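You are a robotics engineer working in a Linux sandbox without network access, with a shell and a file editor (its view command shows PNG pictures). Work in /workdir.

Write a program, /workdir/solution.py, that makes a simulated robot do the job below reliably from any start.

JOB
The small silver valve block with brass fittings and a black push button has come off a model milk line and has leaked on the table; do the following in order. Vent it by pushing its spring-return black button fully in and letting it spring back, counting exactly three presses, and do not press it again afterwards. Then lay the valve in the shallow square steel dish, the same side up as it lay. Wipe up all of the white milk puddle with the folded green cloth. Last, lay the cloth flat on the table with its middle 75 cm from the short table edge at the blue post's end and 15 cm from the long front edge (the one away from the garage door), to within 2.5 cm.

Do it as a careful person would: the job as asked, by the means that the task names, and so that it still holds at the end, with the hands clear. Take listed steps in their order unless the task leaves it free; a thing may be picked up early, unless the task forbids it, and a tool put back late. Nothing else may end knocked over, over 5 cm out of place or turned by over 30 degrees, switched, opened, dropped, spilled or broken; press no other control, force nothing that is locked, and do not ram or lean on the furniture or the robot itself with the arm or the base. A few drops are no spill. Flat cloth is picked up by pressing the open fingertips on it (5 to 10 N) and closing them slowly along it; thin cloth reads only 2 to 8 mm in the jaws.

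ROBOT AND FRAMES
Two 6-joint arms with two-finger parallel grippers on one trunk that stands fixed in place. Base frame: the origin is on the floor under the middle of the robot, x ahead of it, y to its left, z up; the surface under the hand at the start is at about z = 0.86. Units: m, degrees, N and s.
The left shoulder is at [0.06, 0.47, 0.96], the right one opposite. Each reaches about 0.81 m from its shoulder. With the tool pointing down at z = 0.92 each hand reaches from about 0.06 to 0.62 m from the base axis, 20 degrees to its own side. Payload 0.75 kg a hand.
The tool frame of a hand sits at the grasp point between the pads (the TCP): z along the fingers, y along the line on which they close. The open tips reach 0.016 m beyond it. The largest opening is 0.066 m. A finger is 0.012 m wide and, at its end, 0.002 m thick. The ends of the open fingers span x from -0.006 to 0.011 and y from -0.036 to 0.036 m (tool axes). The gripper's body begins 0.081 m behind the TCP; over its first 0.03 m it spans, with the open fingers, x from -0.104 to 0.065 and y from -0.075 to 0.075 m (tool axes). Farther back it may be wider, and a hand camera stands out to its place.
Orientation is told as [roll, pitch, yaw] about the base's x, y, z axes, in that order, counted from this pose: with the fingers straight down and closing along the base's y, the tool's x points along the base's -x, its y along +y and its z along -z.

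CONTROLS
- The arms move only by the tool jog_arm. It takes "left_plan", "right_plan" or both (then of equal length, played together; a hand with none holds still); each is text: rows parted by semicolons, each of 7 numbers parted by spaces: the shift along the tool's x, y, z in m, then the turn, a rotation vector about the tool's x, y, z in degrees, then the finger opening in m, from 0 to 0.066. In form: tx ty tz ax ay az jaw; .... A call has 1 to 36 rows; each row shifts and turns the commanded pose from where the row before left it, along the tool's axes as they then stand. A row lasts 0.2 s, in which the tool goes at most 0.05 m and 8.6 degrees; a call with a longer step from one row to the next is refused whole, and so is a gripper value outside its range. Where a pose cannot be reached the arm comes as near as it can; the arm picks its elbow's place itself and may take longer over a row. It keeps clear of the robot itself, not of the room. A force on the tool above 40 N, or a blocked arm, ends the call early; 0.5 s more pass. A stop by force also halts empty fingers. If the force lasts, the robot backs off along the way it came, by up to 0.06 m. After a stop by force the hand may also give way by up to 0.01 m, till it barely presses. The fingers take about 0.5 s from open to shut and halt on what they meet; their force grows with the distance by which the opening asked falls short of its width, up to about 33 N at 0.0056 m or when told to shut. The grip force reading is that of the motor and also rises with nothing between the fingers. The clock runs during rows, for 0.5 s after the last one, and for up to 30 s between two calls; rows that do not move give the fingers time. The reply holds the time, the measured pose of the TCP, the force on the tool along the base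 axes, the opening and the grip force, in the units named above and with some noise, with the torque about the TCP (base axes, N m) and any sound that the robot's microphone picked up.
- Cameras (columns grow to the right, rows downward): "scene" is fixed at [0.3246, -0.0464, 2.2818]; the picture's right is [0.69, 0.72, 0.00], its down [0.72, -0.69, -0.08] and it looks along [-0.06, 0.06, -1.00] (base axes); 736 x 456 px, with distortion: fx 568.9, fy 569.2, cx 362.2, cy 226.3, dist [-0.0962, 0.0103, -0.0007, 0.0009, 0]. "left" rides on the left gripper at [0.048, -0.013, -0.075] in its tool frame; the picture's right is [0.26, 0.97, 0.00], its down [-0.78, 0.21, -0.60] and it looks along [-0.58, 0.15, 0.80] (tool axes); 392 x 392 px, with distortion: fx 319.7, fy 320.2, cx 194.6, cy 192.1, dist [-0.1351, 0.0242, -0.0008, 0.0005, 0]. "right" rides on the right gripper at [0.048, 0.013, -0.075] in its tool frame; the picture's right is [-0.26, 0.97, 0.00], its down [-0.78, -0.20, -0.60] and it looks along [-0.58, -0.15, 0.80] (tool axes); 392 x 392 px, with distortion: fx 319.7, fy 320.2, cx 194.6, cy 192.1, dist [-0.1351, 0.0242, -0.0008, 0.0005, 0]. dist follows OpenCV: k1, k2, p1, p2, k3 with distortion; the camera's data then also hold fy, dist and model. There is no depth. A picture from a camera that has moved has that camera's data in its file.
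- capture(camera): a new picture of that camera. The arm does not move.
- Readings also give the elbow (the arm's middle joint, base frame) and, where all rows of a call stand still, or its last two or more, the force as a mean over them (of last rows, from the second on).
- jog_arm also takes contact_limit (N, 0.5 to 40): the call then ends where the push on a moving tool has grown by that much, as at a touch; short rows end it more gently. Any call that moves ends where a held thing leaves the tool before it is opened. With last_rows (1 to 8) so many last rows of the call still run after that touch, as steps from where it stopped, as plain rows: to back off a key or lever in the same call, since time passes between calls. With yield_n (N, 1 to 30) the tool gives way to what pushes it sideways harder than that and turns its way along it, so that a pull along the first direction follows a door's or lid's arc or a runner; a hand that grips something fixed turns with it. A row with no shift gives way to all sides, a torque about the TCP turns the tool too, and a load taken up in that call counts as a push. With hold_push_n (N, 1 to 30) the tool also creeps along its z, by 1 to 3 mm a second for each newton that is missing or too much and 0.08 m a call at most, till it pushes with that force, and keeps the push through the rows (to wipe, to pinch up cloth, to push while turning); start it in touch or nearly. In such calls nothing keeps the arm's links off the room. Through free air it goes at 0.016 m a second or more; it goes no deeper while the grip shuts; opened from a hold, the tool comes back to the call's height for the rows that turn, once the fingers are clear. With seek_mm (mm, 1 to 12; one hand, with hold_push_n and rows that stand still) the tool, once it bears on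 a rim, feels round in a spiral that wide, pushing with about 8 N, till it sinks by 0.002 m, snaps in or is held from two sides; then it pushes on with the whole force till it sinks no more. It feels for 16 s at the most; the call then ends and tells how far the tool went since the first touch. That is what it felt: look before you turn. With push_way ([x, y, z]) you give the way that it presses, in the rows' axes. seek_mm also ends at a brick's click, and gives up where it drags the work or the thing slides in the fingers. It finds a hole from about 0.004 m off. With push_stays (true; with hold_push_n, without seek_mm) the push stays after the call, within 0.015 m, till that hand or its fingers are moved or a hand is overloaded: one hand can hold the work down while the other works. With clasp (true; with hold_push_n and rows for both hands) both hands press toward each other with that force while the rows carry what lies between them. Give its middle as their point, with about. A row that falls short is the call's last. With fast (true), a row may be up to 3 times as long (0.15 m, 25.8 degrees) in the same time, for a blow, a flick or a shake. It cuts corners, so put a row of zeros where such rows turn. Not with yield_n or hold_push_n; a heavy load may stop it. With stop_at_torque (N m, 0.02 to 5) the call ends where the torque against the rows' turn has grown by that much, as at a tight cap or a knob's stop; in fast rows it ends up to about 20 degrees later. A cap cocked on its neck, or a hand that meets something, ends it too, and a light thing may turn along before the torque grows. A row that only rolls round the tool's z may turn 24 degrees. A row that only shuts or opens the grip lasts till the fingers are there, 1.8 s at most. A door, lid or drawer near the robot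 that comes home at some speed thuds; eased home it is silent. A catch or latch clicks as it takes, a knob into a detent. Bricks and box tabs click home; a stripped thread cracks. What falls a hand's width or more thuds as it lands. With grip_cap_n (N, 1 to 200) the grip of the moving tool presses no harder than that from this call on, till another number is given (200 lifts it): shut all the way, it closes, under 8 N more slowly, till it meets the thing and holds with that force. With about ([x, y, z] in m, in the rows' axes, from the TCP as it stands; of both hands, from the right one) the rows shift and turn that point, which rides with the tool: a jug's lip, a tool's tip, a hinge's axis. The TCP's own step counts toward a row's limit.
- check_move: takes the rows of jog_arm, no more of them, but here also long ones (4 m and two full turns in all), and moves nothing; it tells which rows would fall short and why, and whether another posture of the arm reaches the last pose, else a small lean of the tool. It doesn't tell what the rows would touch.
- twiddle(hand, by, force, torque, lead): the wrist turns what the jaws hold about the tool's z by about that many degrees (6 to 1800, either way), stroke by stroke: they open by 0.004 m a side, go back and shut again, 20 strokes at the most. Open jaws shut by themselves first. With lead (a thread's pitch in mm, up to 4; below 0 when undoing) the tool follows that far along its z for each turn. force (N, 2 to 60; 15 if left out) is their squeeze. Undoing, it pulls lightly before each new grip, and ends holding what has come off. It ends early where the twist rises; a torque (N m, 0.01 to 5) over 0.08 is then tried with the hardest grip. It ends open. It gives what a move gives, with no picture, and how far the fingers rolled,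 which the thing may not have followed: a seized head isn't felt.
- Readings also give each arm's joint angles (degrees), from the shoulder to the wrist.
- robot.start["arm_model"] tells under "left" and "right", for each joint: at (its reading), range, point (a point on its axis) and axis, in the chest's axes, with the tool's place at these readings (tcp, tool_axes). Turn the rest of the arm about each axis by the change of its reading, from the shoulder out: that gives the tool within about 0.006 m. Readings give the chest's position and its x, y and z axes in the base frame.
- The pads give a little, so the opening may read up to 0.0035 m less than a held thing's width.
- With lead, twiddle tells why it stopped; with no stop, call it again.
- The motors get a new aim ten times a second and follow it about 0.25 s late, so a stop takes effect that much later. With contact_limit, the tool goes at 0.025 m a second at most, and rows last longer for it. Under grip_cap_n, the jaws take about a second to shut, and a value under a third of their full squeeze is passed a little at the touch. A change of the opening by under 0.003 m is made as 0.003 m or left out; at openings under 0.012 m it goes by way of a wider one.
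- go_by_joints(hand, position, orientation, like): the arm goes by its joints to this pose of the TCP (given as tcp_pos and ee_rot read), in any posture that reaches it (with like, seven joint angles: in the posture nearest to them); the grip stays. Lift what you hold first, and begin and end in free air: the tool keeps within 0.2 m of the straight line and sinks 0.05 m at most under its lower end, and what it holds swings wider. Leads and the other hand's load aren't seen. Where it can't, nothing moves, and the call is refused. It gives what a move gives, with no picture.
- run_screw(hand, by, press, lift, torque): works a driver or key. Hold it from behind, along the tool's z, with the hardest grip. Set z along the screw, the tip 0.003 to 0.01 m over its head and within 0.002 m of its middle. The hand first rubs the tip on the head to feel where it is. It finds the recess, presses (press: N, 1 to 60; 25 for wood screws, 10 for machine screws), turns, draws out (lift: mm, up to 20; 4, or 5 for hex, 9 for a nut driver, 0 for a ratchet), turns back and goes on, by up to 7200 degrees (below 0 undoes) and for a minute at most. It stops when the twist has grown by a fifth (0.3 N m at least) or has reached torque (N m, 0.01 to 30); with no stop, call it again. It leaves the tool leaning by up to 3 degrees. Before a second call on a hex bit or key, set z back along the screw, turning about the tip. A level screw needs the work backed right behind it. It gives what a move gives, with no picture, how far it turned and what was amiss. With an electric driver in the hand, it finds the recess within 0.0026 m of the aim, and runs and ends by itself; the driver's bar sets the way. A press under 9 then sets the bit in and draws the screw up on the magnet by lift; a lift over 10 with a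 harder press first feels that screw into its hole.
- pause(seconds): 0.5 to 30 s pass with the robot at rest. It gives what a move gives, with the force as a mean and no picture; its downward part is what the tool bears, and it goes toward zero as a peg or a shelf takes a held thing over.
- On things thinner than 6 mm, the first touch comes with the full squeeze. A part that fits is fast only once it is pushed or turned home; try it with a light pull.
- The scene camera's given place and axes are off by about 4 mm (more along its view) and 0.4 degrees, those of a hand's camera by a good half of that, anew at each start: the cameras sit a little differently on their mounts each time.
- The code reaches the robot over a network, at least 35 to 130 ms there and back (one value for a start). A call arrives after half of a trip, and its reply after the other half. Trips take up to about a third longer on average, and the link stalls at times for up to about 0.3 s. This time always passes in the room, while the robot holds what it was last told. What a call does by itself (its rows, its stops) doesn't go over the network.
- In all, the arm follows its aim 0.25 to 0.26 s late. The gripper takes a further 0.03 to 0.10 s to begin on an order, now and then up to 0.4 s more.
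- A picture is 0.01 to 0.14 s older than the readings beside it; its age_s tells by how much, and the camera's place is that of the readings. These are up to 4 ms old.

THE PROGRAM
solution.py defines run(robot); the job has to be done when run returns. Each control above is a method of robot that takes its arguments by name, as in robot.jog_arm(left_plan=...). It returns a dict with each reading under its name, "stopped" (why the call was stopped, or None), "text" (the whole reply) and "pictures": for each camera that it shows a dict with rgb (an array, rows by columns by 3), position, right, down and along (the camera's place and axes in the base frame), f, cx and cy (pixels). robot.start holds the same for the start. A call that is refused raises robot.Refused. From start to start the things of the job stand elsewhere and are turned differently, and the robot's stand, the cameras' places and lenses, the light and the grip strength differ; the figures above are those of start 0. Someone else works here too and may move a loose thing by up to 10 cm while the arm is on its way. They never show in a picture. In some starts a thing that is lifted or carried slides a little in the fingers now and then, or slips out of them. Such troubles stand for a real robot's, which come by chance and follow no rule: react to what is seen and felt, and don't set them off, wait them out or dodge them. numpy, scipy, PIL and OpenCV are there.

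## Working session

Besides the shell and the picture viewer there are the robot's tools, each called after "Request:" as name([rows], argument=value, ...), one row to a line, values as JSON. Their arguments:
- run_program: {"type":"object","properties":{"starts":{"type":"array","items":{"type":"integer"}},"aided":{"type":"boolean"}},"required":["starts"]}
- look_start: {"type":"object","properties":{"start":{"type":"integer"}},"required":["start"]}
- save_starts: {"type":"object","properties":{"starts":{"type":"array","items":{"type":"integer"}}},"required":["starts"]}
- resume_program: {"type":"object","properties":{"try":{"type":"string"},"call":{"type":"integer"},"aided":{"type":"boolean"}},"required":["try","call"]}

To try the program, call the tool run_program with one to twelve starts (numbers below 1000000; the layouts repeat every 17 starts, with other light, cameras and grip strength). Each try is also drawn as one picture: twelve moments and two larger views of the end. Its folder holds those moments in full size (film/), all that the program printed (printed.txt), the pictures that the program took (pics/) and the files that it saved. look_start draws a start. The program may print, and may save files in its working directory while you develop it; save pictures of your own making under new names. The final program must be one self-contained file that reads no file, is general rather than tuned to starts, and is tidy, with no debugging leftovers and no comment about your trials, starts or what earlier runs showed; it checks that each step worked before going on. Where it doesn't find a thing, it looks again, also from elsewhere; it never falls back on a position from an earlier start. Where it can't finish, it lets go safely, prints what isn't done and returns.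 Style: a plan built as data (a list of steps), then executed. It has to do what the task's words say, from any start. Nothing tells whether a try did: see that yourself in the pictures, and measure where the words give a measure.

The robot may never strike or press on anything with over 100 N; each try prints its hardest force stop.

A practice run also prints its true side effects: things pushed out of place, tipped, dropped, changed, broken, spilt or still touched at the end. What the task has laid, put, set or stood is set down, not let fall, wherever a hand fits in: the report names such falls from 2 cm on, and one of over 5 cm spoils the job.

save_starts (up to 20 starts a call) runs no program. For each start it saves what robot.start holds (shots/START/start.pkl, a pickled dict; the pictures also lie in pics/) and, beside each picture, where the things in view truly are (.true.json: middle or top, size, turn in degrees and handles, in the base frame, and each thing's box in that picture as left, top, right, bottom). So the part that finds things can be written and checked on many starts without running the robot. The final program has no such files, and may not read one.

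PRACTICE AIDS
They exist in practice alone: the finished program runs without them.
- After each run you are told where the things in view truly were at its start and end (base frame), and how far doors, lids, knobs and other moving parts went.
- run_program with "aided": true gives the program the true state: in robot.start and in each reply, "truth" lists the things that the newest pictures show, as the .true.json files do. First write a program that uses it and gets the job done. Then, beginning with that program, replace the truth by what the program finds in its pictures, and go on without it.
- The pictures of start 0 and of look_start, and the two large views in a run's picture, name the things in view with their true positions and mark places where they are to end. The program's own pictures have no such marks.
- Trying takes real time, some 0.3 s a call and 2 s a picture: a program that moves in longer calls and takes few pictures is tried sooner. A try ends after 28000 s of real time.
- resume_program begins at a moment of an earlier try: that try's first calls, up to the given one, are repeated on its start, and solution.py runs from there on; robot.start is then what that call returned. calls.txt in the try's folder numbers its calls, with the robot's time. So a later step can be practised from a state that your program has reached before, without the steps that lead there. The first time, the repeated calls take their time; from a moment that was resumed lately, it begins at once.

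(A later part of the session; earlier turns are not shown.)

```bash
cd /workdir && cp solution.py /tmp/solution_debug.py && wc -l src/*.py && cat src/a_base.py src/b_valve.py
```

```text
  308 src/a_base.py
  137 src/b_valve.py
  147 src/c_find.py
  392 src/d_job.py
  984 total
"""Vent the valve, lay it in the dish, wipe up the milk and lay the cloth in its place."""
from collections import namedtuple

import cv2
import numpy as np
from scipy import ndimage, optimize
from scipy.spatial.transform import Rotation

TABLE_Z = 0.86
OPEN = 0.066
DOWN = np.diag([-1.0, 1.0, -1.0])
UP = np.array([0.0, 0.0, 1.0])


class Trouble(Exception):
    """A step cannot be finished."""


def turn(vector):
    return Rotation.from_rotvec(vector, degrees=True).as_matrix()


def turn_of(matrix):
    return Rotation.from_matrix(matrix).as_rotvec(degrees=True)


def spin(yaw):
    return turn([0.0, 0.0, yaw])


def tool_axes(roll=0.0, pitch=0.0, yaw=0.0):
    return Rotation.from_euler("xyz", [roll, pitch, yaw], degrees=True).as_matrix() @ DOWN


def bearing(vector):
    return np.degrees(np.arctan2(vector[1], vector[0]))


def heading(axes):
    return bearing(axes[:, 0])


def wrap(angle, period=360.0):
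    return (angle + period / 2) % period - period / 2


def at(xy, height):
    """The point that lies so high above a place on the table."""
    return np.array([xy[0], xy[1], TABLE_Z + height])


def apart(one, other):
    """The distance between two places, seen from above."""
    return np.linalg.norm(np.asarray(one)[..., :2] - np.asarray(other)[..., :2], axis=-1)


def blur(image, sigma):
    return cv2.GaussianBlur(image.astype(np.float32), (0, 0), sigma)


def disc(radius):
    return cv2.getStructuringElement(cv2.MORPH_ELLIPSE, (2 * radius + 1, 2 * radius + 1))


# ---------------------------------------------------------------- cameras

class Grid:
    """A top view of a part of the table: rows run along x, columns along y."""

    def __init__(self, low, high, step):
        self.low, self.step = np.array(low[:2], float), step
        self.x, self.y = np.meshgrid(np.arange(low[0], high[0], step),
                                     np.arange(low[1], high[1], step), indexing="ij")

    @classmethod
    def around(cls, middle, reach, step):
        return cls(np.array(middle[:2]) - reach, np.array(middle[:2]) + reach, step)

    def place(self, cell):
        return self.low + np.asarray(cell) * self.step


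class View:
    """A picture with its camera; `free` marks the pixels that the fingers do not hide."""

    def __init__(self, picture):
        self.rgb = np.asarray(picture["rgb"], np.float32)[..., :3]
        self.eye = np.array(picture["position"], float)
        self.axes = np.column_stack([picture["right"], picture["down"], picture["along"]])
        self.focal = np.array([picture["f"], picture.get("fy", picture["f"])])
        self.centre = np.array([picture["cx"], picture["cy"]])
        self.dist = np.array(picture.get("dist", np.zeros(5)), float)
        self.free = np.ones(self.rgb.shape[:2], np.float32)

    def project(self, points):
        local = (points - self.eye) @ self.axes
        depth = np.maximum(local[..., 2], 1e-3)
        x, y = local[..., 0] / depth, local[..., 1] / depth
        k1, k2, p1, p2, k3 = self.dist
        r2 = np.minimum(x * x + y * y, 2.0)
        gain = 1 + r2 * (k1 + r2 * (k2 + r2 * k3))
        bent = [x * gain + 2 * p1 * x * y + p2 * (r2 + 2 * x * x),
                y * gain + 2 * p2 * x * y + p1 * (r2 + 2 * y * y)]
        return np.stack(bent, -1) * self.focal + self.centre

    def top_view(self, image, grid, height):
        """Lays an image of this camera out on a level plane; what is out of view is zero."""
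        points = np.stack([grid.x, grid.y, np.full_like(grid.x, TABLE_Z + height)], -1)
        pixels = np.clip(self.project(points), -9, 9999).astype(np.float32)
        return cv2.remap(image, pixels[..., 0], pixels[..., 1], cv2.INTER_LINEAR)

    def hide(self, points, margin):
        outline = cv2.convexHull(np.clip(self.project(points), -9999, 9999).astype(np.int32))
        cv2.fillConvexPoly(self.free, outline, 0.0)
        cv2.polylines(self.free, [outline], True, 0.0, 2 * margin + 1)

    def balanced(self):
        """The picture's colours as multiples of its usual, grey surfaces."""
        colour = blur(self.rgb, 0.6) + 8
        level = colour.mean(2)
        plain = (level > np.percentile(level, 45)) & (colour[..., 1] < 1.2 * colour[..., 0])
        if plain.sum() < 500:
            plain = level >= np.median(level)
        return colour / np.median(colour[plain], 0)


# ---------------------------------------------------------------- arms

class Arm:
    """One arm. It keeps count of the commanded pose, which the soft joints trail."""

    HAND_LENGTH, WRIST_RANGE = 0.2, 169
    TIP_CORNERS = np.array([[0.0085, -0.0337, 0.016], [0.0085, 0.0337, 0.016]])
    FINGER = [(0.016, (-0.001, 0.009), (0.001, 0.003)), (0.0, (-0.007, 0.013), (0.001, 0.008)),
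              (-0.045, (-0.014, 0.027), (0.001, 0.03))]  # z, its x range, its y range from the pad

    def __init__(self, robot, side):
        self.robot, self.side, self.clicks, self.parked = robot, side, 0, False
        self.note(robot.start)
        self.aim, self.aim_axes, self.jaw = self.position, self.axes, OPEN
        self.shoulder = np.add(robot.start["chest position"], robot.start["arm_model"][side]["point"][1])
        view = View(robot.start["pictures"][side])
        self.camera_place = self.axes.T @ (view.eye - self.position)
        self.camera_axes = turn(turn_of(self.axes.T @ view.axes))
        self.camera_error = np.zeros(3)
        self.brightest = np.zeros_like(view.free)

    def note(self, reply):
        self.reply = reply
        self.position = np.array(reply[f"{self.side}_tcp_pos"], float)
        self.axes = tool_axes(*reply[f"{self.side}_ee_rot"])
        self.force = np.array(reply[f"{self.side}_contact_force"], float)
        self.width = float(reply[f"{self.side}_gripper_width"])
        self.clicks += sum(line.count("click") for line in reply["text"].splitlines() if "heard" in line)

    def wrist(self, place, axes):
        """Where the wrist is, from the shoulder, with the tool in that pose."""
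        return place - self.HAND_LENGTH * axes[:, 2] - self.shoulder

    def wrist_angle(self, place, axes):
        """The last joint's angle, but for its sign, in that pose."""
        return wrap(heading(axes @ DOWN) - bearing(self.wrist(place, axes)))

    def pose_at(self, point, axes, offset=(0, 0, 0), span=0.585):
        """The pose that has a point at this offset from the TCP, leaned outward as far as the arm's span needs."""
        sideways = spin(bearing(point - self.shoulder)) @ [0, -1, 0]
        for lean in range(40):
            leaned = turn(lean * sideways) @ axes
            place = point - leaned @ offset
            if np.linalg.norm(self.wrist(place, leaned)) < span:
                break
        return place, leaned

    def rows_to(self, place, axes, step, twist=8.0):
        """Rows along a straight line that ease to a halt, turning the way round that the wrist allows."""
        yaw = wrap(heading(axes) - heading(self.aim_axes))
        by_wrist = self.wrist_angle(place, axes) - self.wrist_angle(self.aim, self.aim_axes)
        yaw += 360 * round((by_wrist - yaw) / 360)
        lean = turn_of((spin(yaw) @ self.aim_axes).T @ axes)
        shift = place - self.aim
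        need = max(np.linalg.norm(shift) / step, (abs(yaw) + np.linalg.norm(lean)) / twist)
        shares = np.array([0.5] + [1.0] * int(need) + [0.5, 0.25] if need > 0.5 else [1.0])
        shares /= shares.sum()
        poses = [spin(yaw * done) @ self.aim_axes @ turn(lean * done) for done in np.r_[0, shares.cumsum()]]
        self.aim, self.aim_axes = np.array(place, float), axes
        return [[*(a.T @ shift * share), *turn_of(a.T @ b), self.jaw]
                for a, b, share in zip(poses, poses[1:], shares)] + self.rest(1)

    def rest(self, rows):
        return [[0.0] * 6 + [self.jaw]] * rows

    def play(self, rows, push=None):
        """Runs rows, bearing down with a force if one is given; False if the arm did not follow them."""
        options = {"hold_push_n": push, "push_way": (-UP @ self.aim_axes).tolist()} if push else {}
        for first in range(0, len(rows), 36):
            plan = "; ".join(" ".join(f"{v:.6f}" for v in row) for row in rows[first:first + 36])
            self.note(self.robot.jog_arm(**{f"{self.side}_plan": plan}, **options))
            if self.reply["stopped"] or "out of reach" in self.reply["text"]:
                break
        else:
            if push:
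                self.aim = np.r_[self.aim[:2], self.position[2]]
            if np.linalg.norm(self.aim - self.position) < 0.06:
                return True
        self.aim, self.aim_axes = self.position, self.axes
        return False

    def move(self, place, axes, step=0.04, twist=8.0):
        return self.play(self.rows_to(place, axes, step, twist))

    def reach(self, place, axes, within, step=0.02, twist=8.0):
        """Comes down on a pose, correcting the aim till the readings are there; False if it is held up."""
        for _ in range(10):
            off, skew, height = place - self.position, turn_of(axes @ self.axes.T), self.position[2]
            if np.abs(off * [1, 1, 0.6]).max() < within and np.abs(skew).max() < 1.0:
                break
            if np.linalg.norm(off) > 0.015:
                off[2] += 0.004
            aim = place + np.clip(self.aim + off - place, [-0.025, -0.025, -0.018], [0.025, 0.025, 0.04])
            if not self.move(aim, turn(skew) @ self.aim_axes, step, twist):
                return False
            if place[2] < height < self.position[2] + 0.001 and (self.force[2] > 15 or aim[2] < height - 0.02):
                self.move(np.r_[aim[:2], height + 0.006], self.aim_axes, step)
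                return False
        return True

    def touch_down(self, push):
        """Sinks till it bears on something with that force."""
        for _ in range(4):
            height = self.position[2]
            self.play(self.rest(8), push)
            if height - self.position[2] < 0.004 and self.force[2] > push:
                return

    def set_down(self, drop):
        """Sinks straight down by at most so much, till what it holds rests on something."""
        lowest = self.position[2] - drop
        for _ in range(16):
            left = self.position[2] - lowest
            if left < 0 or self.force[2] > 7 + 500 * left or not self.move(self.aim - 0.004 * UP, self.aim_axes):
                return

    def lift(self, height):
        """Goes straight up till the TCP is at least so high above the table."""
        if self.position[2] < TABLE_Z + height:
            self.reach(*self.pose_at(at(self.position, height), self.axes), 0.006)

    def swing(self, angles):
        """Passes round the shoulder, well above the table, by these angles outward from straight ahead."""
        for angle in angles:
            axes = spin(angle * np.sign(self.shoulder[1]))
            if not any(self.move(at(self.shoulder + 0.27 * axes[:, 0], 0.24), axes @ DOWN, step)
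                       for step in (0.04, 0.02)):
                raise Trouble(f"the {self.side} arm is blocked")

    def park(self):
        if not self.parked:
            self.lift(0.08)
            self.swing([0, 50, 100])
            self.parked = True

    def unpark(self):
        if self.parked:
            self.parked = False
            self.swing([50, 0])

    def grip(self, jaw, rows=1):
        """Brings the fingers to an opening over so many rows, and lets them come to rest."""
        openings = np.linspace(np.clip(self.width, 0, OPEN), jaw, rows + 1)[1:]
        self.jaw = jaw
        self.play([[0.0] * 6 + [opening] for opening in openings] + self.rest(2))
        for _ in range(2):
            if self.reply["stopped"]:
                self.play(self.rest(3))

    def look(self):
        view = View(self.robot.capture(camera=self.side)["pictures"][self.side])
        self.axes = turn(turn_of(view.axes @ self.camera_axes.T))
        self.position = view.eye - self.axes @ self.camera_place
        if self.width > OPEN - 0.0005:
            self.sight_fingertips(view)
        view.eye = view.eye + self.axes @ self.camera_error
        for sign in (-1, 1):
            finger = [[x, sign * (self.width / 2 + y), z] for z, xs, ys in self.FINGER for x in xs for y in ys]
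            view.hide(self.position + np.array(finger) @ self.axes.T, 5)
        return view

    def sight_fingertips(self, view):
        """Finds how the camera sits on its mount from the open fingertips, which are dark in every picture."""
        self.brightest = np.maximum(self.brightest, blur(view.rgb.mean(2), 0.7))

        def pixels(shift):
            return view.project(self.position + (self.TIP_CORNERS + shift) @ self.axes.T)

        seen = []
        for tip, outward in zip(pixels(0), pixels([[0.001, 0.0007, 0], [0.001, -0.0007, 0]]) - pixels(0)):
            x, y = tip.astype(int) - 22
            patch = cv2.resize(self.brightest[y:y + 44, x:x + 44], None, fx=5, fy=5, interpolation=cv2.INTER_CUBIC)
            dark = np.argwhere(patch < np.percentile(patch, [4, 70]).mean())[:, ::-1]
            out = dark @ outward / np.linalg.norm(outward)
            seen.append((dark[out > out.max() - 2].mean(0) - 2) / 5 + [x, y])
        slopes = np.column_stack([(pixels(-0.001 * way) - pixels(0)).ravel() for way in np.eye(3)])
        miss = (np.array(seen) - pixels(0)).ravel()
        error = np.linalg.lstsq(slopes, miss, rcond=None)[0]
        if np.abs(slopes @ error - miss).max() < 2 and np.abs(miss).max() < 19:
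            self.camera_error = error / 1000


# ---------------------------------------------------------------- seeing the valve
# The valve's frame: x along the button's axis from the block's back to the button,
# y toward the single fitting, z up. Its shape is given in millimetres.

AXIS_HEIGHT = 0.016
FITTINGS = [(8.6, -10.2, -39.3), (28.4, -10.2, -39.3), (21.0, 19.5, 49.7)]  # x, root y, tip y
FITTING_Z = -3.0
SCREWS = [(19.9, -5.5), (6.7, 15.1), (31.7, 15.1)]
BRASS, BLOCK, BARE, GLOSSY = (1, 0), (0.38, 0), (0, 0), (0, 1)  # how warm a part looks, and how unsure that is


def lathe(axis, middle, profile):
    """Points on a body of revolution, from (place along the axis, radius) pairs."""
    angles = np.linspace(0, 2 * np.pi, 16, endpoint=False)
    rings = [np.insert(radius * np.c_[np.cos(angles), np.sin(angles)], axis, along, 1)
             for along, radius in profile]
    return np.vstack(rings) + middle


def valve_parts():
    """Convex parts, each as (points, the x and y range that orders its drawing, look)."""
    cell = (0, 37, -10, 19)
    parts = [(np.array([[x, y, z] for x in (0, 36.5) for y in (-10.2, 19.5) for z in (-15, 6)]), cell, BLOCK)]
    parts += [(lathe(2, [x, y, 0], [(6, 3.5), (7.2, 3.2)]), cell, BARE) for x, y in SCREWS]
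    for x, root, tip in FITTINGS:
        way = np.sign(tip)
        for profile in ([(root, 6.8), (root + 6 * way, 6.8)],
                        [(root + 6 * way, 3.8), (root + 10 * way, 3.8)],
                        [(root + 10 * way, 5.6), (tip - 4 * way, 5.2), (tip, 3.6)]):
            parts.append((lathe(1, [x, 0, FITTING_Z], profile), (0, 37, *sorted((root, tip))), BRASS))
    nuts, stem = [(38, 11.5), (48, 11.5), (52, 7)], [(52, 5.5), (58, 5.5)]
    head = [(56.6, 13.5), (58.1, 14.5), (62.6, 14.5), (64.1, 13.5), (66.9, 7), (67.6, 1)]
    return parts + [(lathe(0, 0, profile), (37, 68, -15, 15), GLOSSY) for profile in (nuts, stem, head)]


VALVE_PARTS = valve_parts()
VALVE_POINTS = np.vstack([part[0] for part in VALVE_PARTS])
VALVE_MIDDLE = np.array([22.0, -1.0, 0.0])


class Valve:
    """Where the valve lies, and how well that suits the picture."""

    def __init__(self, origin, axes, match=0.0):
        self.origin, self.axes, self.match = origin, axes, match

    def point(self, millimetres):
        return self.origin + np.asarray(millimetres) @ self.axes.T / 1000

    @property
    def middle(self):
        return self.point(VALVE_MIDDLE)

    def changed(self, by):
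        """Shifted (mm) and turned about its middle (degrees) by six numbers."""
        axes = self.axes @ turn(by[3:])
        return Valve(self.middle + (by[:3] - axes @ VALVE_MIDDLE) / 1000, axes)

    def drawn(self, view, corner, size, fine=3):
        image = np.zeros((size[1] * fine, size[0] * fine, 2), np.uint8)
        x, y, _ = self.axes.T @ (view.eye - self.origin) * 1000

        def distance(part):
            x0, x1, y0, y1 = part[1]
            return max(x0 - x, x - x1, 0), max(y0 - y, y - y1, 0)

        for points, _, look in sorted(VALVE_PARTS, key=distance, reverse=True):
            pixels = (view.project(self.point(points)) - corner + 0.5) * fine - 0.5
            outline = cv2.convexHull(np.round(np.clip(pixels, -9999, 9999) * 16).astype(np.int32))
            cv2.fillConvexPoly(image, outline, (255 * look[0], 255 * look[1]), cv2.LINE_8, 4)
        return cv2.resize(image, tuple(size), interpolation=cv2.INTER_AREA).astype(np.float32) / 255


def warmth_and_darkness(view):
    colour = view.balanced()
    warm = np.clip(np.log(colour[..., 0] / colour[..., 2]) / 0.6, 0, 1)
    dark = np.clip((0.58 - colour.max(2)) / 0.22, 0, 1) * (warm < 0.8)
    return np.dstack([warm * (1 - dark), dark]).astype(np.float32)


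def spot_valve(view, grid):
    """The place and turn at which three brass fittings and a black button show best, or None."""
    maps = view.top_view(warmth_and_darkness(view) * view.free[..., None], grid, AXIS_HEIGHT - 0.002)
    pad = int(0.075 / grid.step)
    maps = np.pad(blur(maps, 0.002 / grid.step), ((pad, pad), (pad, pad), (0, 0)))
    rows, columns = grid.x.shape
    best = Valve(None, None)
    for yaw in range(0, 360, 6):
        axes = spin(yaw)

        def probe(channel, spots):
            cells = np.round(np.array(spots) @ axes[:2, :2].T / 1000 / grid.step).astype(int) + pad
            return np.mean([maps[i:i + rows, j:j + columns, channel] for i, j in cells], 0)

        beside = probe(0, [(2, 38), (40, 38), (-10, -26), (46, -28), (-12, 5), (18, -52), (21, 62)])
        brass = [np.maximum(probe(0, [(x, y) for y in np.linspace(root, tip, 6)[1:-1]]) - beside, 0)
                 for x, root, tip in FITTINGS]
        score = (np.prod(brass, 0) * probe(1, [(61, -7), (61, 0), (61, 7)])) ** 0.25
        if score.max() > best.match:
            place = grid.place(np.unravel_index(score.argmax(), score.shape))
            best = Valve(at(place, AXIS_HEIGHT), axes, match=float(score.max()))
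    return best if best.match > 0.5 else None


def fit_valve(view, guess):
    """Refines a guess by matching the drawn valve to a hand camera's picture; None if it isn't there."""
    pixels = view.project(guess.point(VALVE_POINTS))
    corner = np.maximum(pixels.min(0).astype(int) - 40, 0)
    end = np.minimum(pixels.max(0).astype(int) + 40, view.free.shape[::-1])
    if (end - corner).min() < 50:
        return None
    window = np.s_[corner[1]:end[1], corner[0]:end[0]]
    seen, free = warmth_and_darkness(view)[window][..., 0], view.free[window]
    per_mm = view.focal[0] / np.linalg.norm(guess.origin - view.eye) / 1000
    nudges = np.diag([0.4, 0.4, 0.7, 1.0, 1.0, 0.7]) * max(1.0, 2 / per_mm)
    valve, moved = guess, np.zeros(6)

    def warmth(by):
        return valve.changed(by).drawn(view, corner, end - corner)[..., 0]

    for width, stiffness in [(3.0, 3.0)] * 4 + [(1.5, 0.5)] * 4 + [(0.6, 0.1)] * 5:
        drawn, unsure = cv2.split(valve.drawn(view, corner, end - corner))
        weight = (cv2.dilate(drawn, disc(int(per_mm * (1 + 3 * width)))) > 0.04) * (unsure < 0.1) * free

        def soft(difference):
            return blur(difference * weight, max(0.7, width * per_mm))[::2, ::2].ravel().astype(float)

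        slopes = np.column_stack([soft(warmth(nudge) - warmth(-nudge)) / (2 * nudge.sum()) for nudge in nudges])
        prior = stiffness * np.diag([0.001, 0.001, 0.01, 0.1, 0.1, 0.001])
        change = np.linalg.solve(slopes.T @ slopes + prior, slopes.T @ soft(seen - drawn) - prior @ moved)
        change = np.clip(change, -6, 6)
        valve, moved = valve.changed(change), moved + change
    wanted, found = (drawn > 0.7) * weight, (seen > 0.7) * weight
    valve.match = (wanted * found).sum() / (np.maximum(wanted, found).sum() + 30)
    return valve if valve.match > 0.6 else None
```

```bash
cd /workdir && cat src/c_find.py
```

```text
# ---------------------------------------------------------------- seeing the table, dish, cloth and milk

WORK_AREA = Grid([0.10, -0.62], [0.62, 0.66], 0.002)
DISH_RIM, DISH_ROOM = 0.012, 0.054
DISH_BORDERS = [(0.053, 0.003, 1), (0.059, 0.012, -1)]  # half width, height, the wall's side
CLOTH_HALF, CLOTH_TOP = 0.083, 0.018

Edge = namedtuple("Edge", "length outward offset")
Dish = namedtuple("Dish", "origin axes match")
Cloth = namedtuple("Cloth", "middle yaw share")


def find_edge(view, grid, facing, leeway):
    """The longest straight border of the smooth, bright table top that faces about this way."""
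    blue = np.log(blur(view.top_view(view.rgb, grid, 0)[..., 2], 0.8) + 5)
    valid = cv2.erode(view.top_view(view.free, grid, 0), disc(5)) > 0.99

    def beside(image, cells):
        return ndimage.shift(image, np.round(-cells * spin(facing)[:2, 0]), order=0, mode="nearest")

    grain = beside(blur(np.abs(blue - blur(blue, 2.0)), 2.5), -12)
    bright = beside(blue, -4) > np.percentile(blue, 98) - 0.9
    step = beside(blue, -1) - beside(blue, 1)
    crest = (step >= beside(step, 1)) & (step > beside(step, -1))
    evidence = np.clip(step / 0.03 - 1, 0, 1) * np.clip(2 - grain / 0.006, 0, 1) * crest * bright * valid
    spots, weights = grid.place(np.argwhere(evidence > 0)), evidence[evidence > 0] * grid.step
    edges = []
    for yaw in np.arange(facing - leeway, facing + leeway + 0.01, 0.2):
        outward = spin(yaw)[:2, 0]
        lengths, offsets = np.histogram(spots @ outward, 4000, (-2, 2), weights=weights)
        lengths = np.convolve(lengths, [0.4, 0.8, 0.95, 1, 0.95, 0.8, 0.4], "same")
        edges.append(Edge(lengths.max(), outward, offsets[lengths.argmax()] + 0.0005))
    return max(edges, key=lambda edge: edge.length)


def spot_dish(view, grid):
    """The place and turn at which a square rim of the dish's size shows best, or None."""
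    level = np.log(view.top_view(view.rgb, grid, DISH_RIM - 0.004).mean(2) + 30)
    valid = cv2.erode(view.top_view(view.free, grid, DISH_RIM - 0.004), disc(2)) > 0.99
    bright = np.clip((level - np.percentile(level, 90) + 0.8) / 0.3, 0, 1) * valid + ~valid
    layers = np.dstack([level, valid, bright]).astype(np.float32)
    size = int(np.hypot(*level.shape))
    half, band, run, side = (round(length / grid.step) for length in (0.055, 0.014, 0.022, 0.09))
    best = Dish(None, None, 0.0)
    for yaw in range(0, 90, 3):
        axes = spin(yaw)[:2, :2]
        corner = np.array(level.shape) / 2 - axes @ [size / 2, size / 2]
        turned = cv2.warpAffine(layers, np.c_[axes[::-1, ::-1], corner[::-1]], (size, size),
                                flags=cv2.INTER_LINEAR | cv2.WARP_INVERSE_MAP)
        seen = cv2.erode(turned[..., 1], disc(1)) > 0.99
        slopes = np.gradient(turned[..., 0]) * seen
        score = ndimage.uniform_filter(turned[..., 2], side)
        for axis in (0, 1):
            across = ndimage.uniform_filter1d(np.tanh(slopes[axis] / 0.05), run, 1 - axis)
            along = ndimage.uniform_filter1d(np.tanh(slopes[1 - axis] / 0.05), run, 1 - axis)
            lines = np.where(seen, np.abs(across) - np.abs(along) - 0.06, 0.1)
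            lines = np.maximum(ndimage.uniform_filter(lines, np.roll([band, side], axis)), 0.003)
            score = score * (np.roll(lines, half, axis) * np.roll(lines, -half, axis)) ** 0.25
        if score.max() > best.match:
            place = grid.place(corner + axes @ np.unravel_index(score.argmax(), score.shape))
            best = Dish(at(place, 0), spin(yaw), float(score.max()))
    return best if best.match > 0.2 else None


def fit_dish(view, guess):
    """Refines a guess in a hand camera's picture, where the walls show darker than floor and rim.

    Gives None unless two walls that meet are there.
    """
    sight = guess.origin - view.eye
    level = blur(np.log(view.rgb.mean(2) + 30), max(0.5, 0.001 * view.focal[0] / np.linalg.norm(sight)))
    layers = np.dstack([level, view.free])
    points = np.array([spin(yaw) @ [half + 0.0015 * sign * wall, along, height]
                       for sign in (-1, 1) for yaw in (0, 180, 90, 270) for half, height, wall in DISH_BORDERS
                       for along in np.linspace(-0.046, 0.046, 12)]) @ guess.axes.T
    shifts = np.array([[0.012, 0, 0], [0, 0.012, 0], 0.004 * sight / sight[2]])

    def contrasts(by):
        """Along the borders, for poses in columns: three shifts and three turns, in units of their spread."""
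        turned = points @ turn(by[3:].T * [3, 3, 7]).transpose(0, 2, 1)
        pixels = view.project(turned + (guess.origin + by[:3].T @ shifts)[:, None]).astype(np.float32)
        light, wall = np.split(cv2.remap(layers, pixels, None, cv2.INTER_LINEAR), 2, 1)
        return np.tanh((light[..., 0] - wall[..., 0]) / 0.15), light[..., 1] * wall[..., 1] > 0.99

    def cost(by):
        contrast, seen = contrasts(by)
        return 0.006 * (by ** 2).sum(0) - np.where(seen, contrast, 0.3).mean(1)

    best = optimize.differential_evolution(
        cost, [(-2.7, 2.7)] * 6, strategy="rand1bin", maxiter=150, popsize=40, mutation=0.5,
        recombination=0.9, seed=0, polish=False, vectorized=True, updating="deferred").x
    contrast, seen = np.reshape(contrasts(best[:, None]), (2, 2, -1))
    match = ((contrast * seen).sum(1) / (seen.sum(1) + 3)).min()
    return Dish(guess.origin + best[:3] @ shifts, turn(best[3:] * [3, 3, 7]) @ guess.axes, match) if match > 0.35 else None


def sight_dish(view, near):
    """The dish anywhere in a hand camera's picture, or None."""
    guess = spot_dish(view, Grid.around(near, 0.22, 0.002))
    return guess and fit_dish(view, guess)


def green_cells(view, grid, height):
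    colour = view.top_view(view.balanced(), grid, height) + 1e-3
    return colour[..., 1] > 1.25 * np.maximum(colour[..., 0], colour[..., 2] / 1.1)


def find_cloth(view):
    """The cloth's middle and turn, with the share of it that shows; None if that is too little."""
    labels, count = ndimage.label(ndimage.binary_opening(green_cells(view, WORK_AREA, CLOTH_TOP), disc(2)))
    if count == 0:
        return None
    cloth = labels == 1 + np.bincount(labels.ravel())[1:].argmax()
    cells = np.argwhere(cloth)
    slope = np.gradient(blur(cloth, 2.0))
    slope = slope[0] + 1j * slope[1]
    yaw = np.angle(np.sum(slope ** 4), deg=True) / 4
    share = len(cells) * (WORK_AREA.step / CLOTH_HALF / 2) ** 2
    return Cloth(WORK_AREA.place(cells.mean(0)), yaw, share) if share > 0.4 else None


def shows_cloth(view, cloth):
    """Whether a hand camera's picture has the cloth about where it was seen before."""
    grid = Grid.around(cloth.middle, 0.16, 0.004)
    cells = np.argwhere(view.top_view(view.free, grid, CLOTH_TOP) > 0.99)
    beyond = np.abs((grid.place(cells) - cloth.middle) @ spin(cloth.yaw)[:2, :2]).max(1) - CLOTH_HALF
    green = green_cells(view, grid, CLOTH_TOP)[tuple(cells.T)]
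    wrong = np.where(green, beyond > 0.045, beyond < -0.025)
    return wrong.sum() < 0.08 * green.sum()


def find_milk(view, grid):
    """Patches that are both bluer and brighter than the table round them, as their places, largest first."""
    colour = np.log(blur(view.top_view(view.rgb, grid, 0), 1.0) + 8)
    level, blueness = colour.mean(2), colour[..., 2] - colour[..., 0]
    table = (view.top_view(view.free, grid, 0) > 0.99) & ~green_cells(view, grid, 0)
    table = ndimage.binary_erosion(table & (level > np.percentile(level, 75) - 0.55), disc(3), border_value=1)
    milk = np.zeros_like(table)
    for _ in range(3):
        bare = table & ~ndimage.binary_dilation(milk, disc(2))
        share = blur(bare, 0.04 / grid.step) + 1e-6
        bluer, brighter = (image - blur(image * bare, 0.04 / grid.step) / share for image in (blueness, level))
        milk = ndimage.binary_opening(table & (bluer > 0.05) & (brighter > 0.06))
    labels, count = ndimage.label(milk)
    return sorted((grid.place(np.argwhere(labels == n + 1)) for n in range(count)), key=len, reverse=True)
```

```bash
cd /workdir && cat src/d_job.py; cat mk.sh; cat dev/spy.py
```

```text
# ---------------------------------------------------------------- the job
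# A grasp is the place between the pads in the valve's frame (mm), the opening to come with, the width
# when shut, and the tool's turns from the valve, best first. The valve is longer than the fingers
# open, so the button is pressed by a slanting squeeze against the root of the single fitting.

Grasp = namedtuple("Grasp", "spot opening width yaws")
SQUEEZE = Grasp((40.5, 22.3, 8.0), OPEN, 0.049, (-109, 71))
HOLDS = [Grasp((18.5, -28.0, 6.0), 0.05, 0.031, (90, 84, 96, 78, 102)),
         Grasp((21.0, 34.0, 6.0), 0.032, 0.011, (-90, -84, -96, -78, -102))]
PRESSES = 3
PAD_X, CARRY_HEIGHT, WIPE_PUSH = 0.003, 0.024, 7
CLOTH_GOAL = np.array([0.15, 0.75])  # from the front edge, from the short edge
STRIP_DEPTH = 0.275                  # how far from the front edge the table is clear
EDGE_LIP = 0.005                     # how far the short edge lies beyond the bright top's border


class Job:
    def __init__(self, robot):
        self.robot = robot
        self.left, self.right = Arm(robot, "left"), Arm(robot, "right")
        self.front = self.short = self.valve = self.dish = self.cloth = self.puddle = None
        self.grasp = self.rest_z = None

    # ------------------------------------------------------------ looking

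    def use(self, arm):
        (self.right if arm is self.left else self.left).park()
        arm.unpark()
        return arm

    def overview(self):
        self.left.park()
        self.right.park()
        return View(self.robot.capture(camera="scene")["pictures"]["scene"])

    def look_from_above(self, arm, target):
        """A hand camera's picture from high up, with its free middle band along the table."""
        eye = at([min(target[0], 0.25), np.clip(target[1], *(arm.shoulder[1] + np.array([-0.3, 0.3])))], 0.43)
        along = (at(target, 0) - eye) / np.linalg.norm(at(target, 0) - eye)
        right = np.cross([-0.4, np.copysign(1, arm.shoulder[1] - eye[1]), 0], along)
        right /= np.linalg.norm(right)
        axes = np.column_stack([right, np.cross(along, right), along]) @ arm.camera_axes.T
        self.use(arm).lift(0.08)
        arm.reach(eye - axes @ arm.camera_place, axes, 0.01, step=0.04)
        return arm.look()

    def find(self, name, finder, view=None):
        """Looks with the scene camera, and failing that with the hands from several places."""
        found = finder(view or self.overview())
        for arm, y in ((self.left, 0.35), (self.left, 0.1), (self.right, -0.1), (self.right, -0.35)):
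            if found is None:
                found = finder(self.look_from_above(arm, [0.33, y]))
        if found is None:
            raise Trouble(f"the {name} was not found")
        return found

    def from_edges(self, places):
        """How far places are from the front edge and from the short edge."""
        return np.stack([edge.offset - places[..., :2] @ edge.outward for edge in (self.front, self.short)], -1)

    def on_table(self, distances):
        """The place that is so far from the front edge and from the short edge."""
        return np.linalg.solve([self.front.outward, self.short.outward],
                               np.subtract([self.front.offset, self.short.offset], distances))

    def milk_in(self, view, grid):
        """The patches of milk on the clear strip of the table, largest first."""
        return [patch for patch in find_milk(view, grid)
                if 0.02 < self.front.offset - patch.mean(0) @ self.front.outward < STRIP_DEPTH
                and apart(patch.mean(0), self.dish.origin) > 0.09]

    def survey(self):
        def front_edge(view):
            edge = find_edge(view, Grid([0.08, -0.6], [0.4, 0.6], 0.002), 180, 8)
            return edge if edge.length > 0.15 else None

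        def puddle(view):
            patches = self.milk_in(view, Grid.around(self.valve.middle, 0.35, 0.002))
            return patches[0] if patches and len(patches[0]) > 400 else None

        scene = self.overview()
        self.front = self.find("table's front edge", front_edge, scene)
        self.valve = self.find("valve", lambda view: spot_valve(view, WORK_AREA), scene)
        self.dish = self.find("dish", lambda view: spot_dish(view, WORK_AREA), scene)
        self.puddle = self.find("puddle", puddle, scene)
        self.short = find_edge(scene, Grid([0.15, self.dish.origin[1] + 0.09], [0.65, 0.95], 0.002),
                               bearing(self.front.outward) % 360 - 90, 1)
        if self.short.length < 0.06:
            self.short = self.short_edge_from_dish()
        self.short = self.short._replace(offset=self.short.offset + EDGE_LIP)

    def short_edge_from_dish(self):
        """Where the scene camera misses the short edge, a hand camera measures it from the dish."""
        outward = spin(-90)[:2, :2] @ self.front.outward
        for beyond in (0.15, 0.19, 0.11):
            view = self.look_from_above(self.left, self.dish.origin[:2] + beyond * outward)
            dish = spot_dish(view, Grid.around(self.dish.origin, 0.15, 0.002))
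            if dish:
                grid = Grid(dish.origin[:2] + [-0.2, 0.09], dish.origin[:2] + [0.2, 0.6], 0.002)
                edge = find_edge(view, grid, bearing(outward), 9)
                if edge.length > 0.06:
                    gap = edge.offset - dish.origin[:2] @ edge.outward
                    return Edge(edge.length, outward, self.dish.origin[:2] @ outward + gap)
        raise Trouble("the table's short edge was not found")

    # ------------------------------------------------------------ the valve

    def sight_valve(self, view):
        """Brings the valve's pose up to date from a hand camera's picture; False if it doesn't show."""
        valve = fit_valve(view, self.valve)
        if valve is None:
            guess = spot_valve(view, Grid.around(self.valve.middle, 0.18, 0.002))
            valve = guess and fit_valve(view, guess)
        self.valve = valve or self.valve
        return valve is not None

    def view_valve(self, yaw):
        """Takes a close picture of the valve from above, searching for it if it has been moved."""
        for again in range(4):
            arm = self.use(self.left)
            arm.lift(0.07)
            arm.grip(OPEN)
            arm.reach(*arm.pose_at(self.valve.middle, tool_axes(yaw=yaw + 40 * again), (-0.04, 0, 0.11)), 0.006, 0.04)
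            view = arm.look()
            if self.sight_valve(view):
                return view
            self.valve = self.find("valve", lambda picture: spot_valve(picture, WORK_AREA))
        raise Trouble("the hand camera does not show the valve")

    def grasp_pose(self, grasp, yaw, height=0.0):
        return self.left.pose_at(self.valve.point(grasp.spot), self.valve.axes @ spin(yaw) @ DOWN, (PAD_X, 0, height))

    def grasp_yaw(self, grasp):
        return min(grasp.yaws, key=lambda yaw: max(Arm.WRIST_RANGE,
                                                   abs(self.left.wrist_angle(*self.grasp_pose(grasp, yaw)))))

    def room(self, places):
        """How far places are from the dish and from what stands behind the clear strip."""
        return np.minimum(STRIP_DEPTH - self.from_edges(places)[:, 0], apart(places, self.dish.origin) - 0.085)

    def room_for(self, grasp):
        corners = [[x, sign * (500 * grasp.opening + 8), 0] for x in (-8, 8) for sign in (-1, 1)]
        return self.room(self.valve.point(grasp.spot + corners @ spin(grasp.yaws[0]).T)).min()

    def lies_handy(self):
        """Whether the tool can stand upright over the valve, with room for the fingers and for the valve's recoil."""
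        upright = -self.grasp_pose(SQUEEZE, self.grasp_yaw(SQUEEZE))[1][:, 2] @ self.valve.axes[:, 2]
        return (upright > np.cos(np.radians(5.5)) and self.from_edges(self.valve.middle)[0] > 0.03
                and self.room_for(SQUEEZE) > 0 and self.room(self.valve.point(VALVE_POINTS)).min() > 0.01)

    def line_up(self, grasp, yaw, height, within):
        """Moves and looks till the fingers are there; False if they are held up or the valve has gone."""
        arm, held_up = self.left, 0
        for tries in range(5):
            held_up += not arm.reach(*self.grasp_pose(grasp, yaw, height), within)
            before = self.valve.point(VALVE_POINTS)
            if not self.sight_valve(arm.look()) or apart(before, self.valve.point(VALVE_POINTS)).max() > 0.02:
                break
            place, axes = self.grasp_pose(grasp, yaw, height)
            miss = np.abs((place - arm.position) @ axes * [1, 1, 0.5]).max() / within
            if max(miss, abs(turn_of(axes @ arm.axes.T)[2]) / 1.5) < 1.2 + 0.2 * tries:
                return True
            if held_up > 1:
                break
        return False

    def close_in(self, grasp, choosy=False):
        """Brings the open fingers round the valve; False if that fails or, when choosy, the valve lies awkwardly."""
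        for _ in range(2):
            self.view_valve(heading(self.valve.axes) + self.grasp_yaw(grasp))
            if choosy and not self.lies_handy():
                break
            yaw = self.grasp_yaw(grasp)
            if self.line_up(grasp, yaw, 0.035, 0.002):
                self.left.grip(grasp.opening)
                if self.line_up(grasp, yaw, 0.0, 0.001 if grasp is SQUEEZE else 0.002):
                    self.grasp = grasp
                    return True
        return False

    def press_button(self):
        """One squeeze and release; gives how often the button clicked home."""
        arm = self.left
        clicks = arm.clicks
        arm.grip(SQUEEZE.width - 0.007, 8)
        arm.grip(SQUEEZE.width + 0.003)  # the fingers catch the valve as it recoils
        arm.grip(OPEN, 3)
        self.sight_valve(arm.look())
        return arm.clicks - clicks

    def vent(self):
        presses, moved = 0, False
        for _ in range(4 * PRESSES):
            moved = not self.close_in(SQUEEZE, choosy=not moved)
            if moved:
                self.shift_valve()
            else:
                presses += self.press_button()
            if presses >= PRESSES:
                break
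        if presses != PRESSES:
            raise Trouble(f"the button went in {presses} times")

    def holding(self):
        return abs(self.left.width - self.grasp.width) < 0.006

    def carry(self, place, axes, within=0.003):
        """Moves the held valve's middle there, turned so; False if it has slipped out."""
        arm = self.left
        offset, lie = arm.axes.T @ (self.valve.middle - arm.position), arm.axes.T @ self.valve.axes
        arm.reach(*arm.pose_at(place, axes @ lie.T, offset), within, step=0.012, twist=5.0)
        axes = arm.axes @ lie
        self.valve = Valve(arm.position + arm.axes @ offset - axes @ VALVE_MIDDLE / 1000, axes)
        return self.holding()

    def pick_up_valve(self):
        grasps = sorted(HOLDS, key=lambda grasp: -min(self.room_for(grasp), 0.01))
        if not any(self.close_in(grasp) for grasp in 2 * grasps):
            raise Trouble("the fingers could not be brought round the valve")
        self.rest_z = self.valve.middle[2]
        self.left.grip(0.0, 8)
        self.sight_valve(self.left.look())
        return self.holding() and self.carry(self.valve.middle + CARRY_HEIGHT * UP, self.valve.axes)

    def let_go(self):
        """Sets down what the left hand holds, and opens it."""
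        if self.left.jaw == 0:
            if self.left.width > 0.004:
                self.left.set_down(self.valve.middle[2] - self.rest_z + 0.005)
            self.left.grip(min(OPEN, self.left.width + 0.014), 5)
        self.left.lift(0.07)
        self.left.grip(OPEN)

    def easiest_turn(self, place, yaws):
        """Of these headings for the held valve at a place, the one that turns the wrist least."""
        arm = self.left
        now = arm.wrist_angle(arm.position, arm.axes)

        def effort(yaw):
            change = spin(yaw - heading(self.valve.axes))
            angle = arm.wrist_angle(place + change @ (arm.position - self.valve.middle), change @ arm.axes)
            return abs(angle - now) + 10 * max(0, abs(angle) - 130)

        return min(yaws, key=effort)

    def shift_valve(self):
        """Moves the valve to the nearest roomy place at which the tool can stand upright over it."""
        places = WORK_AREA.place(np.argwhere(WORK_AREA.x > 0)[::7])
        crowded = np.max([0.09 - self.from_edges(places)[:, 0], 0.09 - self.room(places),
                          apart(places, self.left.shoulder) - 0.5, 0.12 - apart(places, self.puddle.mean(0))], 0)
        place = places[np.argmin(apart(places, self.valve.middle) + 20 * np.maximum(crowded, 0))]
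        if self.pick_up_valve():
            place = at(place, AXIS_HEIGHT + CARRY_HEIGHT)
            self.carry(place, spin(self.easiest_turn(place, range(0, 360, 10))))
        self.let_go()

    def carry_over_dish(self):
        """Brings the held valve over the dish's middle, along a diagonal; False if no dish shows there."""
        over = (AXIS_HEIGHT + CARRY_HEIGHT) * UP
        for _ in range(4):
            place = self.dish.origin + self.dish.axes @ over
            yaw = self.easiest_turn(place, heading(self.dish.axes) + np.arange(45, 360, 90))
            if not self.carry(place, self.dish.axes @ spin(yaw - heading(self.dish.axes))):
                return False
            view = self.left.look()
            self.sight_valve(view)
            view.hide(self.valve.point(VALVE_POINTS), 4)
            dish = fit_dish(view, self.dish)
            if dish is None:
                return False
            self.dish = dish
            if apart(self.valve.middle, dish.origin + dish.axes @ over) < 0.005:
                break
        return True

    def valve_is_in_dish(self):
        view = self.view_valve(heading(self.left.axes @ DOWN))
        view.hide(self.valve.point(VALVE_POINTS), 4)
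        dish = sight_dish(view, self.valve.middle)
        if dish is None:
            self.dish = self.find("dish", lambda picture: spot_dish(picture, WORK_AREA))
            self.valve = self.find("valve", lambda picture: spot_valve(picture, WORK_AREA))
        self.dish = dish or self.dish
        return np.abs((self.valve.point(VALVE_POINTS) - self.dish.origin) @ self.dish.axes)[:, :2].max() < DISH_ROOM

    def lay_valve_in_dish(self):
        wary = True
        for _ in range(7):
            if self.pick_up_valve():
                home = self.valve
                if not self.carry_over_dish() and self.holding() and wary:
                    self.carry(home.middle, home.axes)
                    wary = False
            self.let_go()
            if self.valve_is_in_dish():
                return
        raise Trouble("the valve does not lie in the dish")

    # ------------------------------------------------------------ the cloth

    def bear_on_cloth(self, farthest):
        """Presses the open fingertips on the cloth's middle; gives the tool's axes that square the cloth up."""
        for _ in range(4):
            arm = self.use(self.right)
            upright = tool_axes(yaw=bearing(farthest - arm.shoulder[:2]))
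            squared = arm.pose_at(at(farthest, CLOTH_TOP), upright, (PAD_X, 0, 0.016), span=0.56)[1]
            axes = spin(wrap(self.cloth.yaw - bearing(self.front.outward), 90)) @ squared
            touching = at(self.cloth.middle, CLOTH_TOP) - axes @ (PAD_X, 0, 0.016)
            arm.move(*arm.pose_at(touching + 0.07 * UP, axes))
            arm.reach(touching + 0.02 * UP, axes, 0.003)
            if shows_cloth(arm.look(), self.cloth):
                arm.touch_down(WIPE_PUSH)
                return spin(heading(squared) - heading(axes)) @ arm.aim_axes
            self.cloth = self.find("cloth", find_cloth)
        raise Trouble("the hand camera does not show the cloth")

    def slide_cloth(self, path):
        """Slides the cloth, square to the table, through places given from its edges; gives a new overview."""
        arm = self.right
        places = [self.on_table(distances) for distances in path]
        axes = self.bear_on_cloth(max(places + [self.cloth.middle], key=lambda place: apart(place, arm.shoulder)))
        offset = arm.axes.T @ (at(self.cloth.middle, CLOTH_TOP) - arm.position)
        for place in places + places[-1:]:
            shift = (at(place, 0) - axes @ offset - arm.position) * [1, 1, 0]
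            if not arm.play(arm.rows_to(arm.aim + shift, axes, step=0.006, twist=3.0), WIPE_PUSH):
                break
        arm.move(np.r_[arm.position[:2], arm.aim[2]], arm.aim_axes)
        view = self.overview()
        self.cloth = self.find("cloth", find_cloth, view)
        return view

    def strokes_over(self, milk):
        """A path that passes the cloth over the milk twice, well beyond it, and draws it off again."""
        spread = self.from_edges(milk)
        (near, first), (far, _) = spread.min(0), spread.max(0)
        lane = np.clip((near + far) / 2, CLOTH_HALF, STRIP_DEPTH - CLOTH_HALF - 0.012)
        start = self.from_edges(self.puddle)[:, 1].max() + 0.04 + CLOTH_HALF
        end = max(first - 0.045, self.from_edges(self.dish.origin)[1] + 0.105) + CLOTH_HALF
        return [(lane, start), (lane, end), (lane, end + 0.09), (lane, end), (lane, start)]

    def wipe(self):
        self.cloth = self.find("cloth", find_cloth)
        milk = self.puddle
        self.slide_cloth([(CLOTH_GOAL[0], self.strokes_over(milk)[0][1])])
        for _ in range(4):
            view = self.slide_cloth(self.strokes_over(milk))
            patches = [patch for patch in self.milk_in(view, Grid.around(self.puddle.mean(0), 0.2, 0.002))
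                       if apart(patch.mean(0), self.puddle).min() < 0.07]
            if not patches:
                return
            milk = np.vstack(patches)
        raise Trouble("some milk is left")

    def lay_cloth(self):
        extra = np.zeros(2)
        for _ in range(6):
            self.slide_cloth([CLOTH_GOAL + extra])
            miss = CLOTH_GOAL - self.from_edges(self.cloth.middle)
            if np.linalg.norm(miss) < 0.007:
                return
            extra = np.clip(miss / 2, -0.006, 0.006)
        if np.linalg.norm(miss) > 0.02:
            raise Trouble(f"the cloth lies {100 * np.linalg.norm(miss):.1f} cm from its place")

    def withdraw(self):
        """Lets go and lifts both hands clear, as far as the robot still allows."""
        for action in (self.let_go, lambda: self.right.lift(0.1)):
            try:
                action()
            except self.robot.Refused as refusal:
                print(f"A hand could not be withdrawn: {refusal}")


PLAN = [
    ("look over the table", Job.survey),
    ("press the button three times", Job.vent),
    ("lay the valve in the dish", Job.lay_valve_in_dish),
    ("wipe up the milk", Job.wipe),
    ("lay the cloth in its place", Job.lay_cloth),
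]


def run(robot):
    job = Job(robot)
    for number, (name, step) in enumerate(PLAN):
        try:
            step(job)
        except (Trouble, robot.Refused) as trouble:
            print(f"Stopped: {trouble}. Not done: {'; '.join(name for name, _ in PLAN[number:])}.")
            job.withdraw()
            return
        print(f"Done: {name}.")
cd /workdir; cat src/a_base.py src/b_valve.py src/c_find.py src/d_job.py "$@" > solution.py; python3 -c "import ast;ast.parse(open('solution.py').read())"


import pickle, time
np.set_printoptions(precision=4, suppress=True, linewidth=250)
LOG = open('log.txt', 'w')
def log(*a): print(*a, file=LOG, flush=True)
def truth(r):
    t = r.get('truth') or []
    if isinstance(t, dict): t = t.get('things', t)
    return {x['name']: x for x in t}
def erot(R): return Rotation.from_matrix(R).as_euler('xyz', degrees=True).round(1)
class Spy:
    def __init__(s, robot): s.robot = robot; s.n = 0; s.last = dict(robot.start); s.T = truth(robot.start)
    def __getattr__(s, k): return getattr(s.robot, k)
    def jog_arm(s, **kw):
        r = s.robot.jog_arm(**kw); s.last = dict(r)
        if r['stopped']: log('STOPPED', r['t'], r['stopped'])
        for l in r['text'].split('\n'):
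            if l and 'joints allow' not in l and 'stops so far' not in l and 'stopped in' not in l and not l.startswith(('left_', 'right_', 't:', 'chest')): log('TEXT', r['t'], l[:200])
        return r
    def capture(s, camera):
        r = s.robot.capture(camera=camera); s.T.update(truth(r))
        if camera == 'scene': s.keep(View(r['pictures']['scene']), camera)
        return r
    def keep(s, view, camera, **more):
        d = dict(view.__dict__); d['rgb'] = d['rgb'].astype(np.uint8); d['free'] = d['free'].astype(np.uint8)
        pickle.dump(dict(view=d, T=s.T, t=s.last['t'], **more), open('v%03d_%s.pkl' % (s.n, camera), 'wb')); s.n += 1
def tv():
    v, b = SPY.T.get('push-button air valve'), SPY.T.get('black valve button')
    return (v['centre'], v['yaw'], v['tilt'], b['now']) if v and b else None
def after(owner, name, f):
    g = owner[name] if isinstance(owner, dict) else getattr(owner, name)
    def h(*a, **k):
        r = g(*a, **k)
        try: f(r, *a, *k.values())
        except Exception as e: log('SPYERR', name, e)
        return r
    if isinstance(owner, dict): owner[name] = h
    else: setattr(owner, name, h)
def before(owner, name):
    g = getattr(owner, name)
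    def h(*a, **k):
        log('>>', name, SPY.last['t'], *[np.round(x, 3).tolist() if name == 'slide_cloth' else x for x in a[1:]]); return g(*a, **k)
    setattr(owner, name, h)
after(Arm, 'play', lambda r, s, rows, push=None: log('    mv', s.side[0], s.reply['t'], 'n', len(rows), 'push', push, (s.position * 1000).round(1), erot(s.axes @ DOWN), 'lag', ((s.aim - s.position) * 1000).round(1), 'F', s.force, 'w', s.width, s.reply[s.side + '_gripper_force'], 'q', s.reply[s.side + '_joint angles'][3:], round(s.wrist_angle(s.position, s.axes))))
after(Arm, 'look', lambda r, s: SPY.keep(r, s.side, position=s.position, axes=s.axes, width=s.width))
def sv(r, j, view):
    v, L = j.valve, j.left
    log('  valve', SPY.n - 1, r, (v.middle * 1000).round(), erot(v.axes), 'stroke 0 match %.2f' % v.match, 'pad', (v.axes.T @ (L.position + L.axes[:, 0] * 0.003 - v.origin) * 1000).round(1), erot(v.axes.T @ L.axes @ DOWN), tv(), 'w', L.width)
after(Job, 'sight_valve', sv)
def sd(r, view, g): log('  dishfit', SPY.n - 1, r and (r.origin, erot(r.axes), '%.2f' % r.match), 'spot %.2f' % g.match, g.origin, [SPY.T.get('square weighing dish', {}).get(k) for k in ('centre', 'yaw')])
after(globals(), 'fit_dish', sd)
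after(globals(), 'spot_dish', lambda r, *a: log('  dishspot', SPY.n - 1, r and (r.origin, round(heading(r.axes)), round(r.match, 2))))
after(globals(), 'spot_valve', lambda r, *a: log('  valvespot', SPY.n - 1, r and (r.middle, round(heading(r.axes)), round(r.match, 2))))
after(globals(), 'find_edge', lambda r, *a: log('  edge', SPY.n - 1, '%.3f' % r.length, r.outward, '%.4f' % r.offset))
after(globals(), 'find_cloth', lambda r, *a: log('  cloth', SPY.n - 1, r and (r.middle, JOB.from_edges(r.middle), '%.1f %.2f' % (r.yaw, r.share)), [SPY.T.get('folded cleaning cloth', {}).get(k) for k in ('centre', 'yaw', 'size')]))
after(globals(), 'shows_cloth', lambda r, *a: log('  shows_cloth', SPY.n - 1, r))
after(Job, 'milk_in', lambda r, *a: log('  milk', SPY.n - 1, [(len(p), p.mean(0).round(3).tolist()) for p in r]))
for _n in ('close_in', 'lies_handy', 'pick_up_valve', 'valve_is_in_dish'): after(Job, _n, lambda r, *a, _n=_n: log('<<', _n, r))
for _n in ('press_button', 'pick_up_valve', 'carry_over_dish', 'let_go', 'shift_valve', 'slide_cloth'): before(Job, _n)
def _init(r, j, robot):
    global JOB; JOB = j; j.seen = []
after(Job, '__init__', _init)
_pb = Job.press_button
def tpose():
    v = SPY.T.get('push-button air valve')
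    if not v: return JOB.valve
    ax = spin(v['yaw'] - 90); return Valve(np.array(v['centre']) + [0, 0, 0.002] - ax @ [0.0265, 0.0048, 0], ax)
GR = []
after(Arm, 'grip', lambda r, s, *a: GR.append((s.width, s.reply[s.side + '_gripper_force'])))
def pb(j, *k):
    a = j.seen[-1]; p = tpose(); GR.clear(); r = _pb(j, *k); q = tpose()
    log('PRESS', r, 'looks', len(j.seen), 'pad', a[0], a[1], 'w', GR[0], 'drift', ((q.middle - p.middle) @ p.axes * 1000)[:2].round(), round(wrap(heading(q.axes) - heading(p.axes))), 'pic', SPY.n - 2); j.seen = []; return r
Job.press_button = pb
after(Job, 'sight_valve', lambda r, j, view: getattr(j, 'seen', []).append(((j.valve.axes.T @ (j.left.position + j.left.axes[:, 0] * 0.003 - j.valve.origin) * 1000).round(1), erot(j.valve.axes.T @ j.left.axes @ DOWN), tv() and tv()[2:], 0, j.left.width, j.left.reply['left_gripper_force'])))
def verdict():
    try:
        T = SPY.T; s = T['table front strip']; s = s.get('top') or s['centre']; d = T['square weighing dish']
        P = (tpose().point(VALVE_POINTS) - d['centre']) @ spin(d['yaw'])
        return 'cloth', ((np.array(T['folded cleaning cloth']['centre'][:2]) - s[:2] - [0.015, 0.04]) * 1000).round().tolist(), 'valve', round(1000 * np.abs(P[:, :2]).max()), T['push-button air valve']['centre'][2], T['push-button air valve']['tilt']
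    except Exception as e: return e
_run = run
def run(robot):
    global SPY
    SPY = Spy(robot)
    try: _run(SPY)
    except Exception:
        import traceback; log(traceback.format_exc()); print('CRASH')
    log('END', SPY.last['t'], 'clicks', JOB.left.clicks, JOB.right.clicks, verdict()); print('t', SPY.last['t'], 'clicks', JOB.left.clicks)
```

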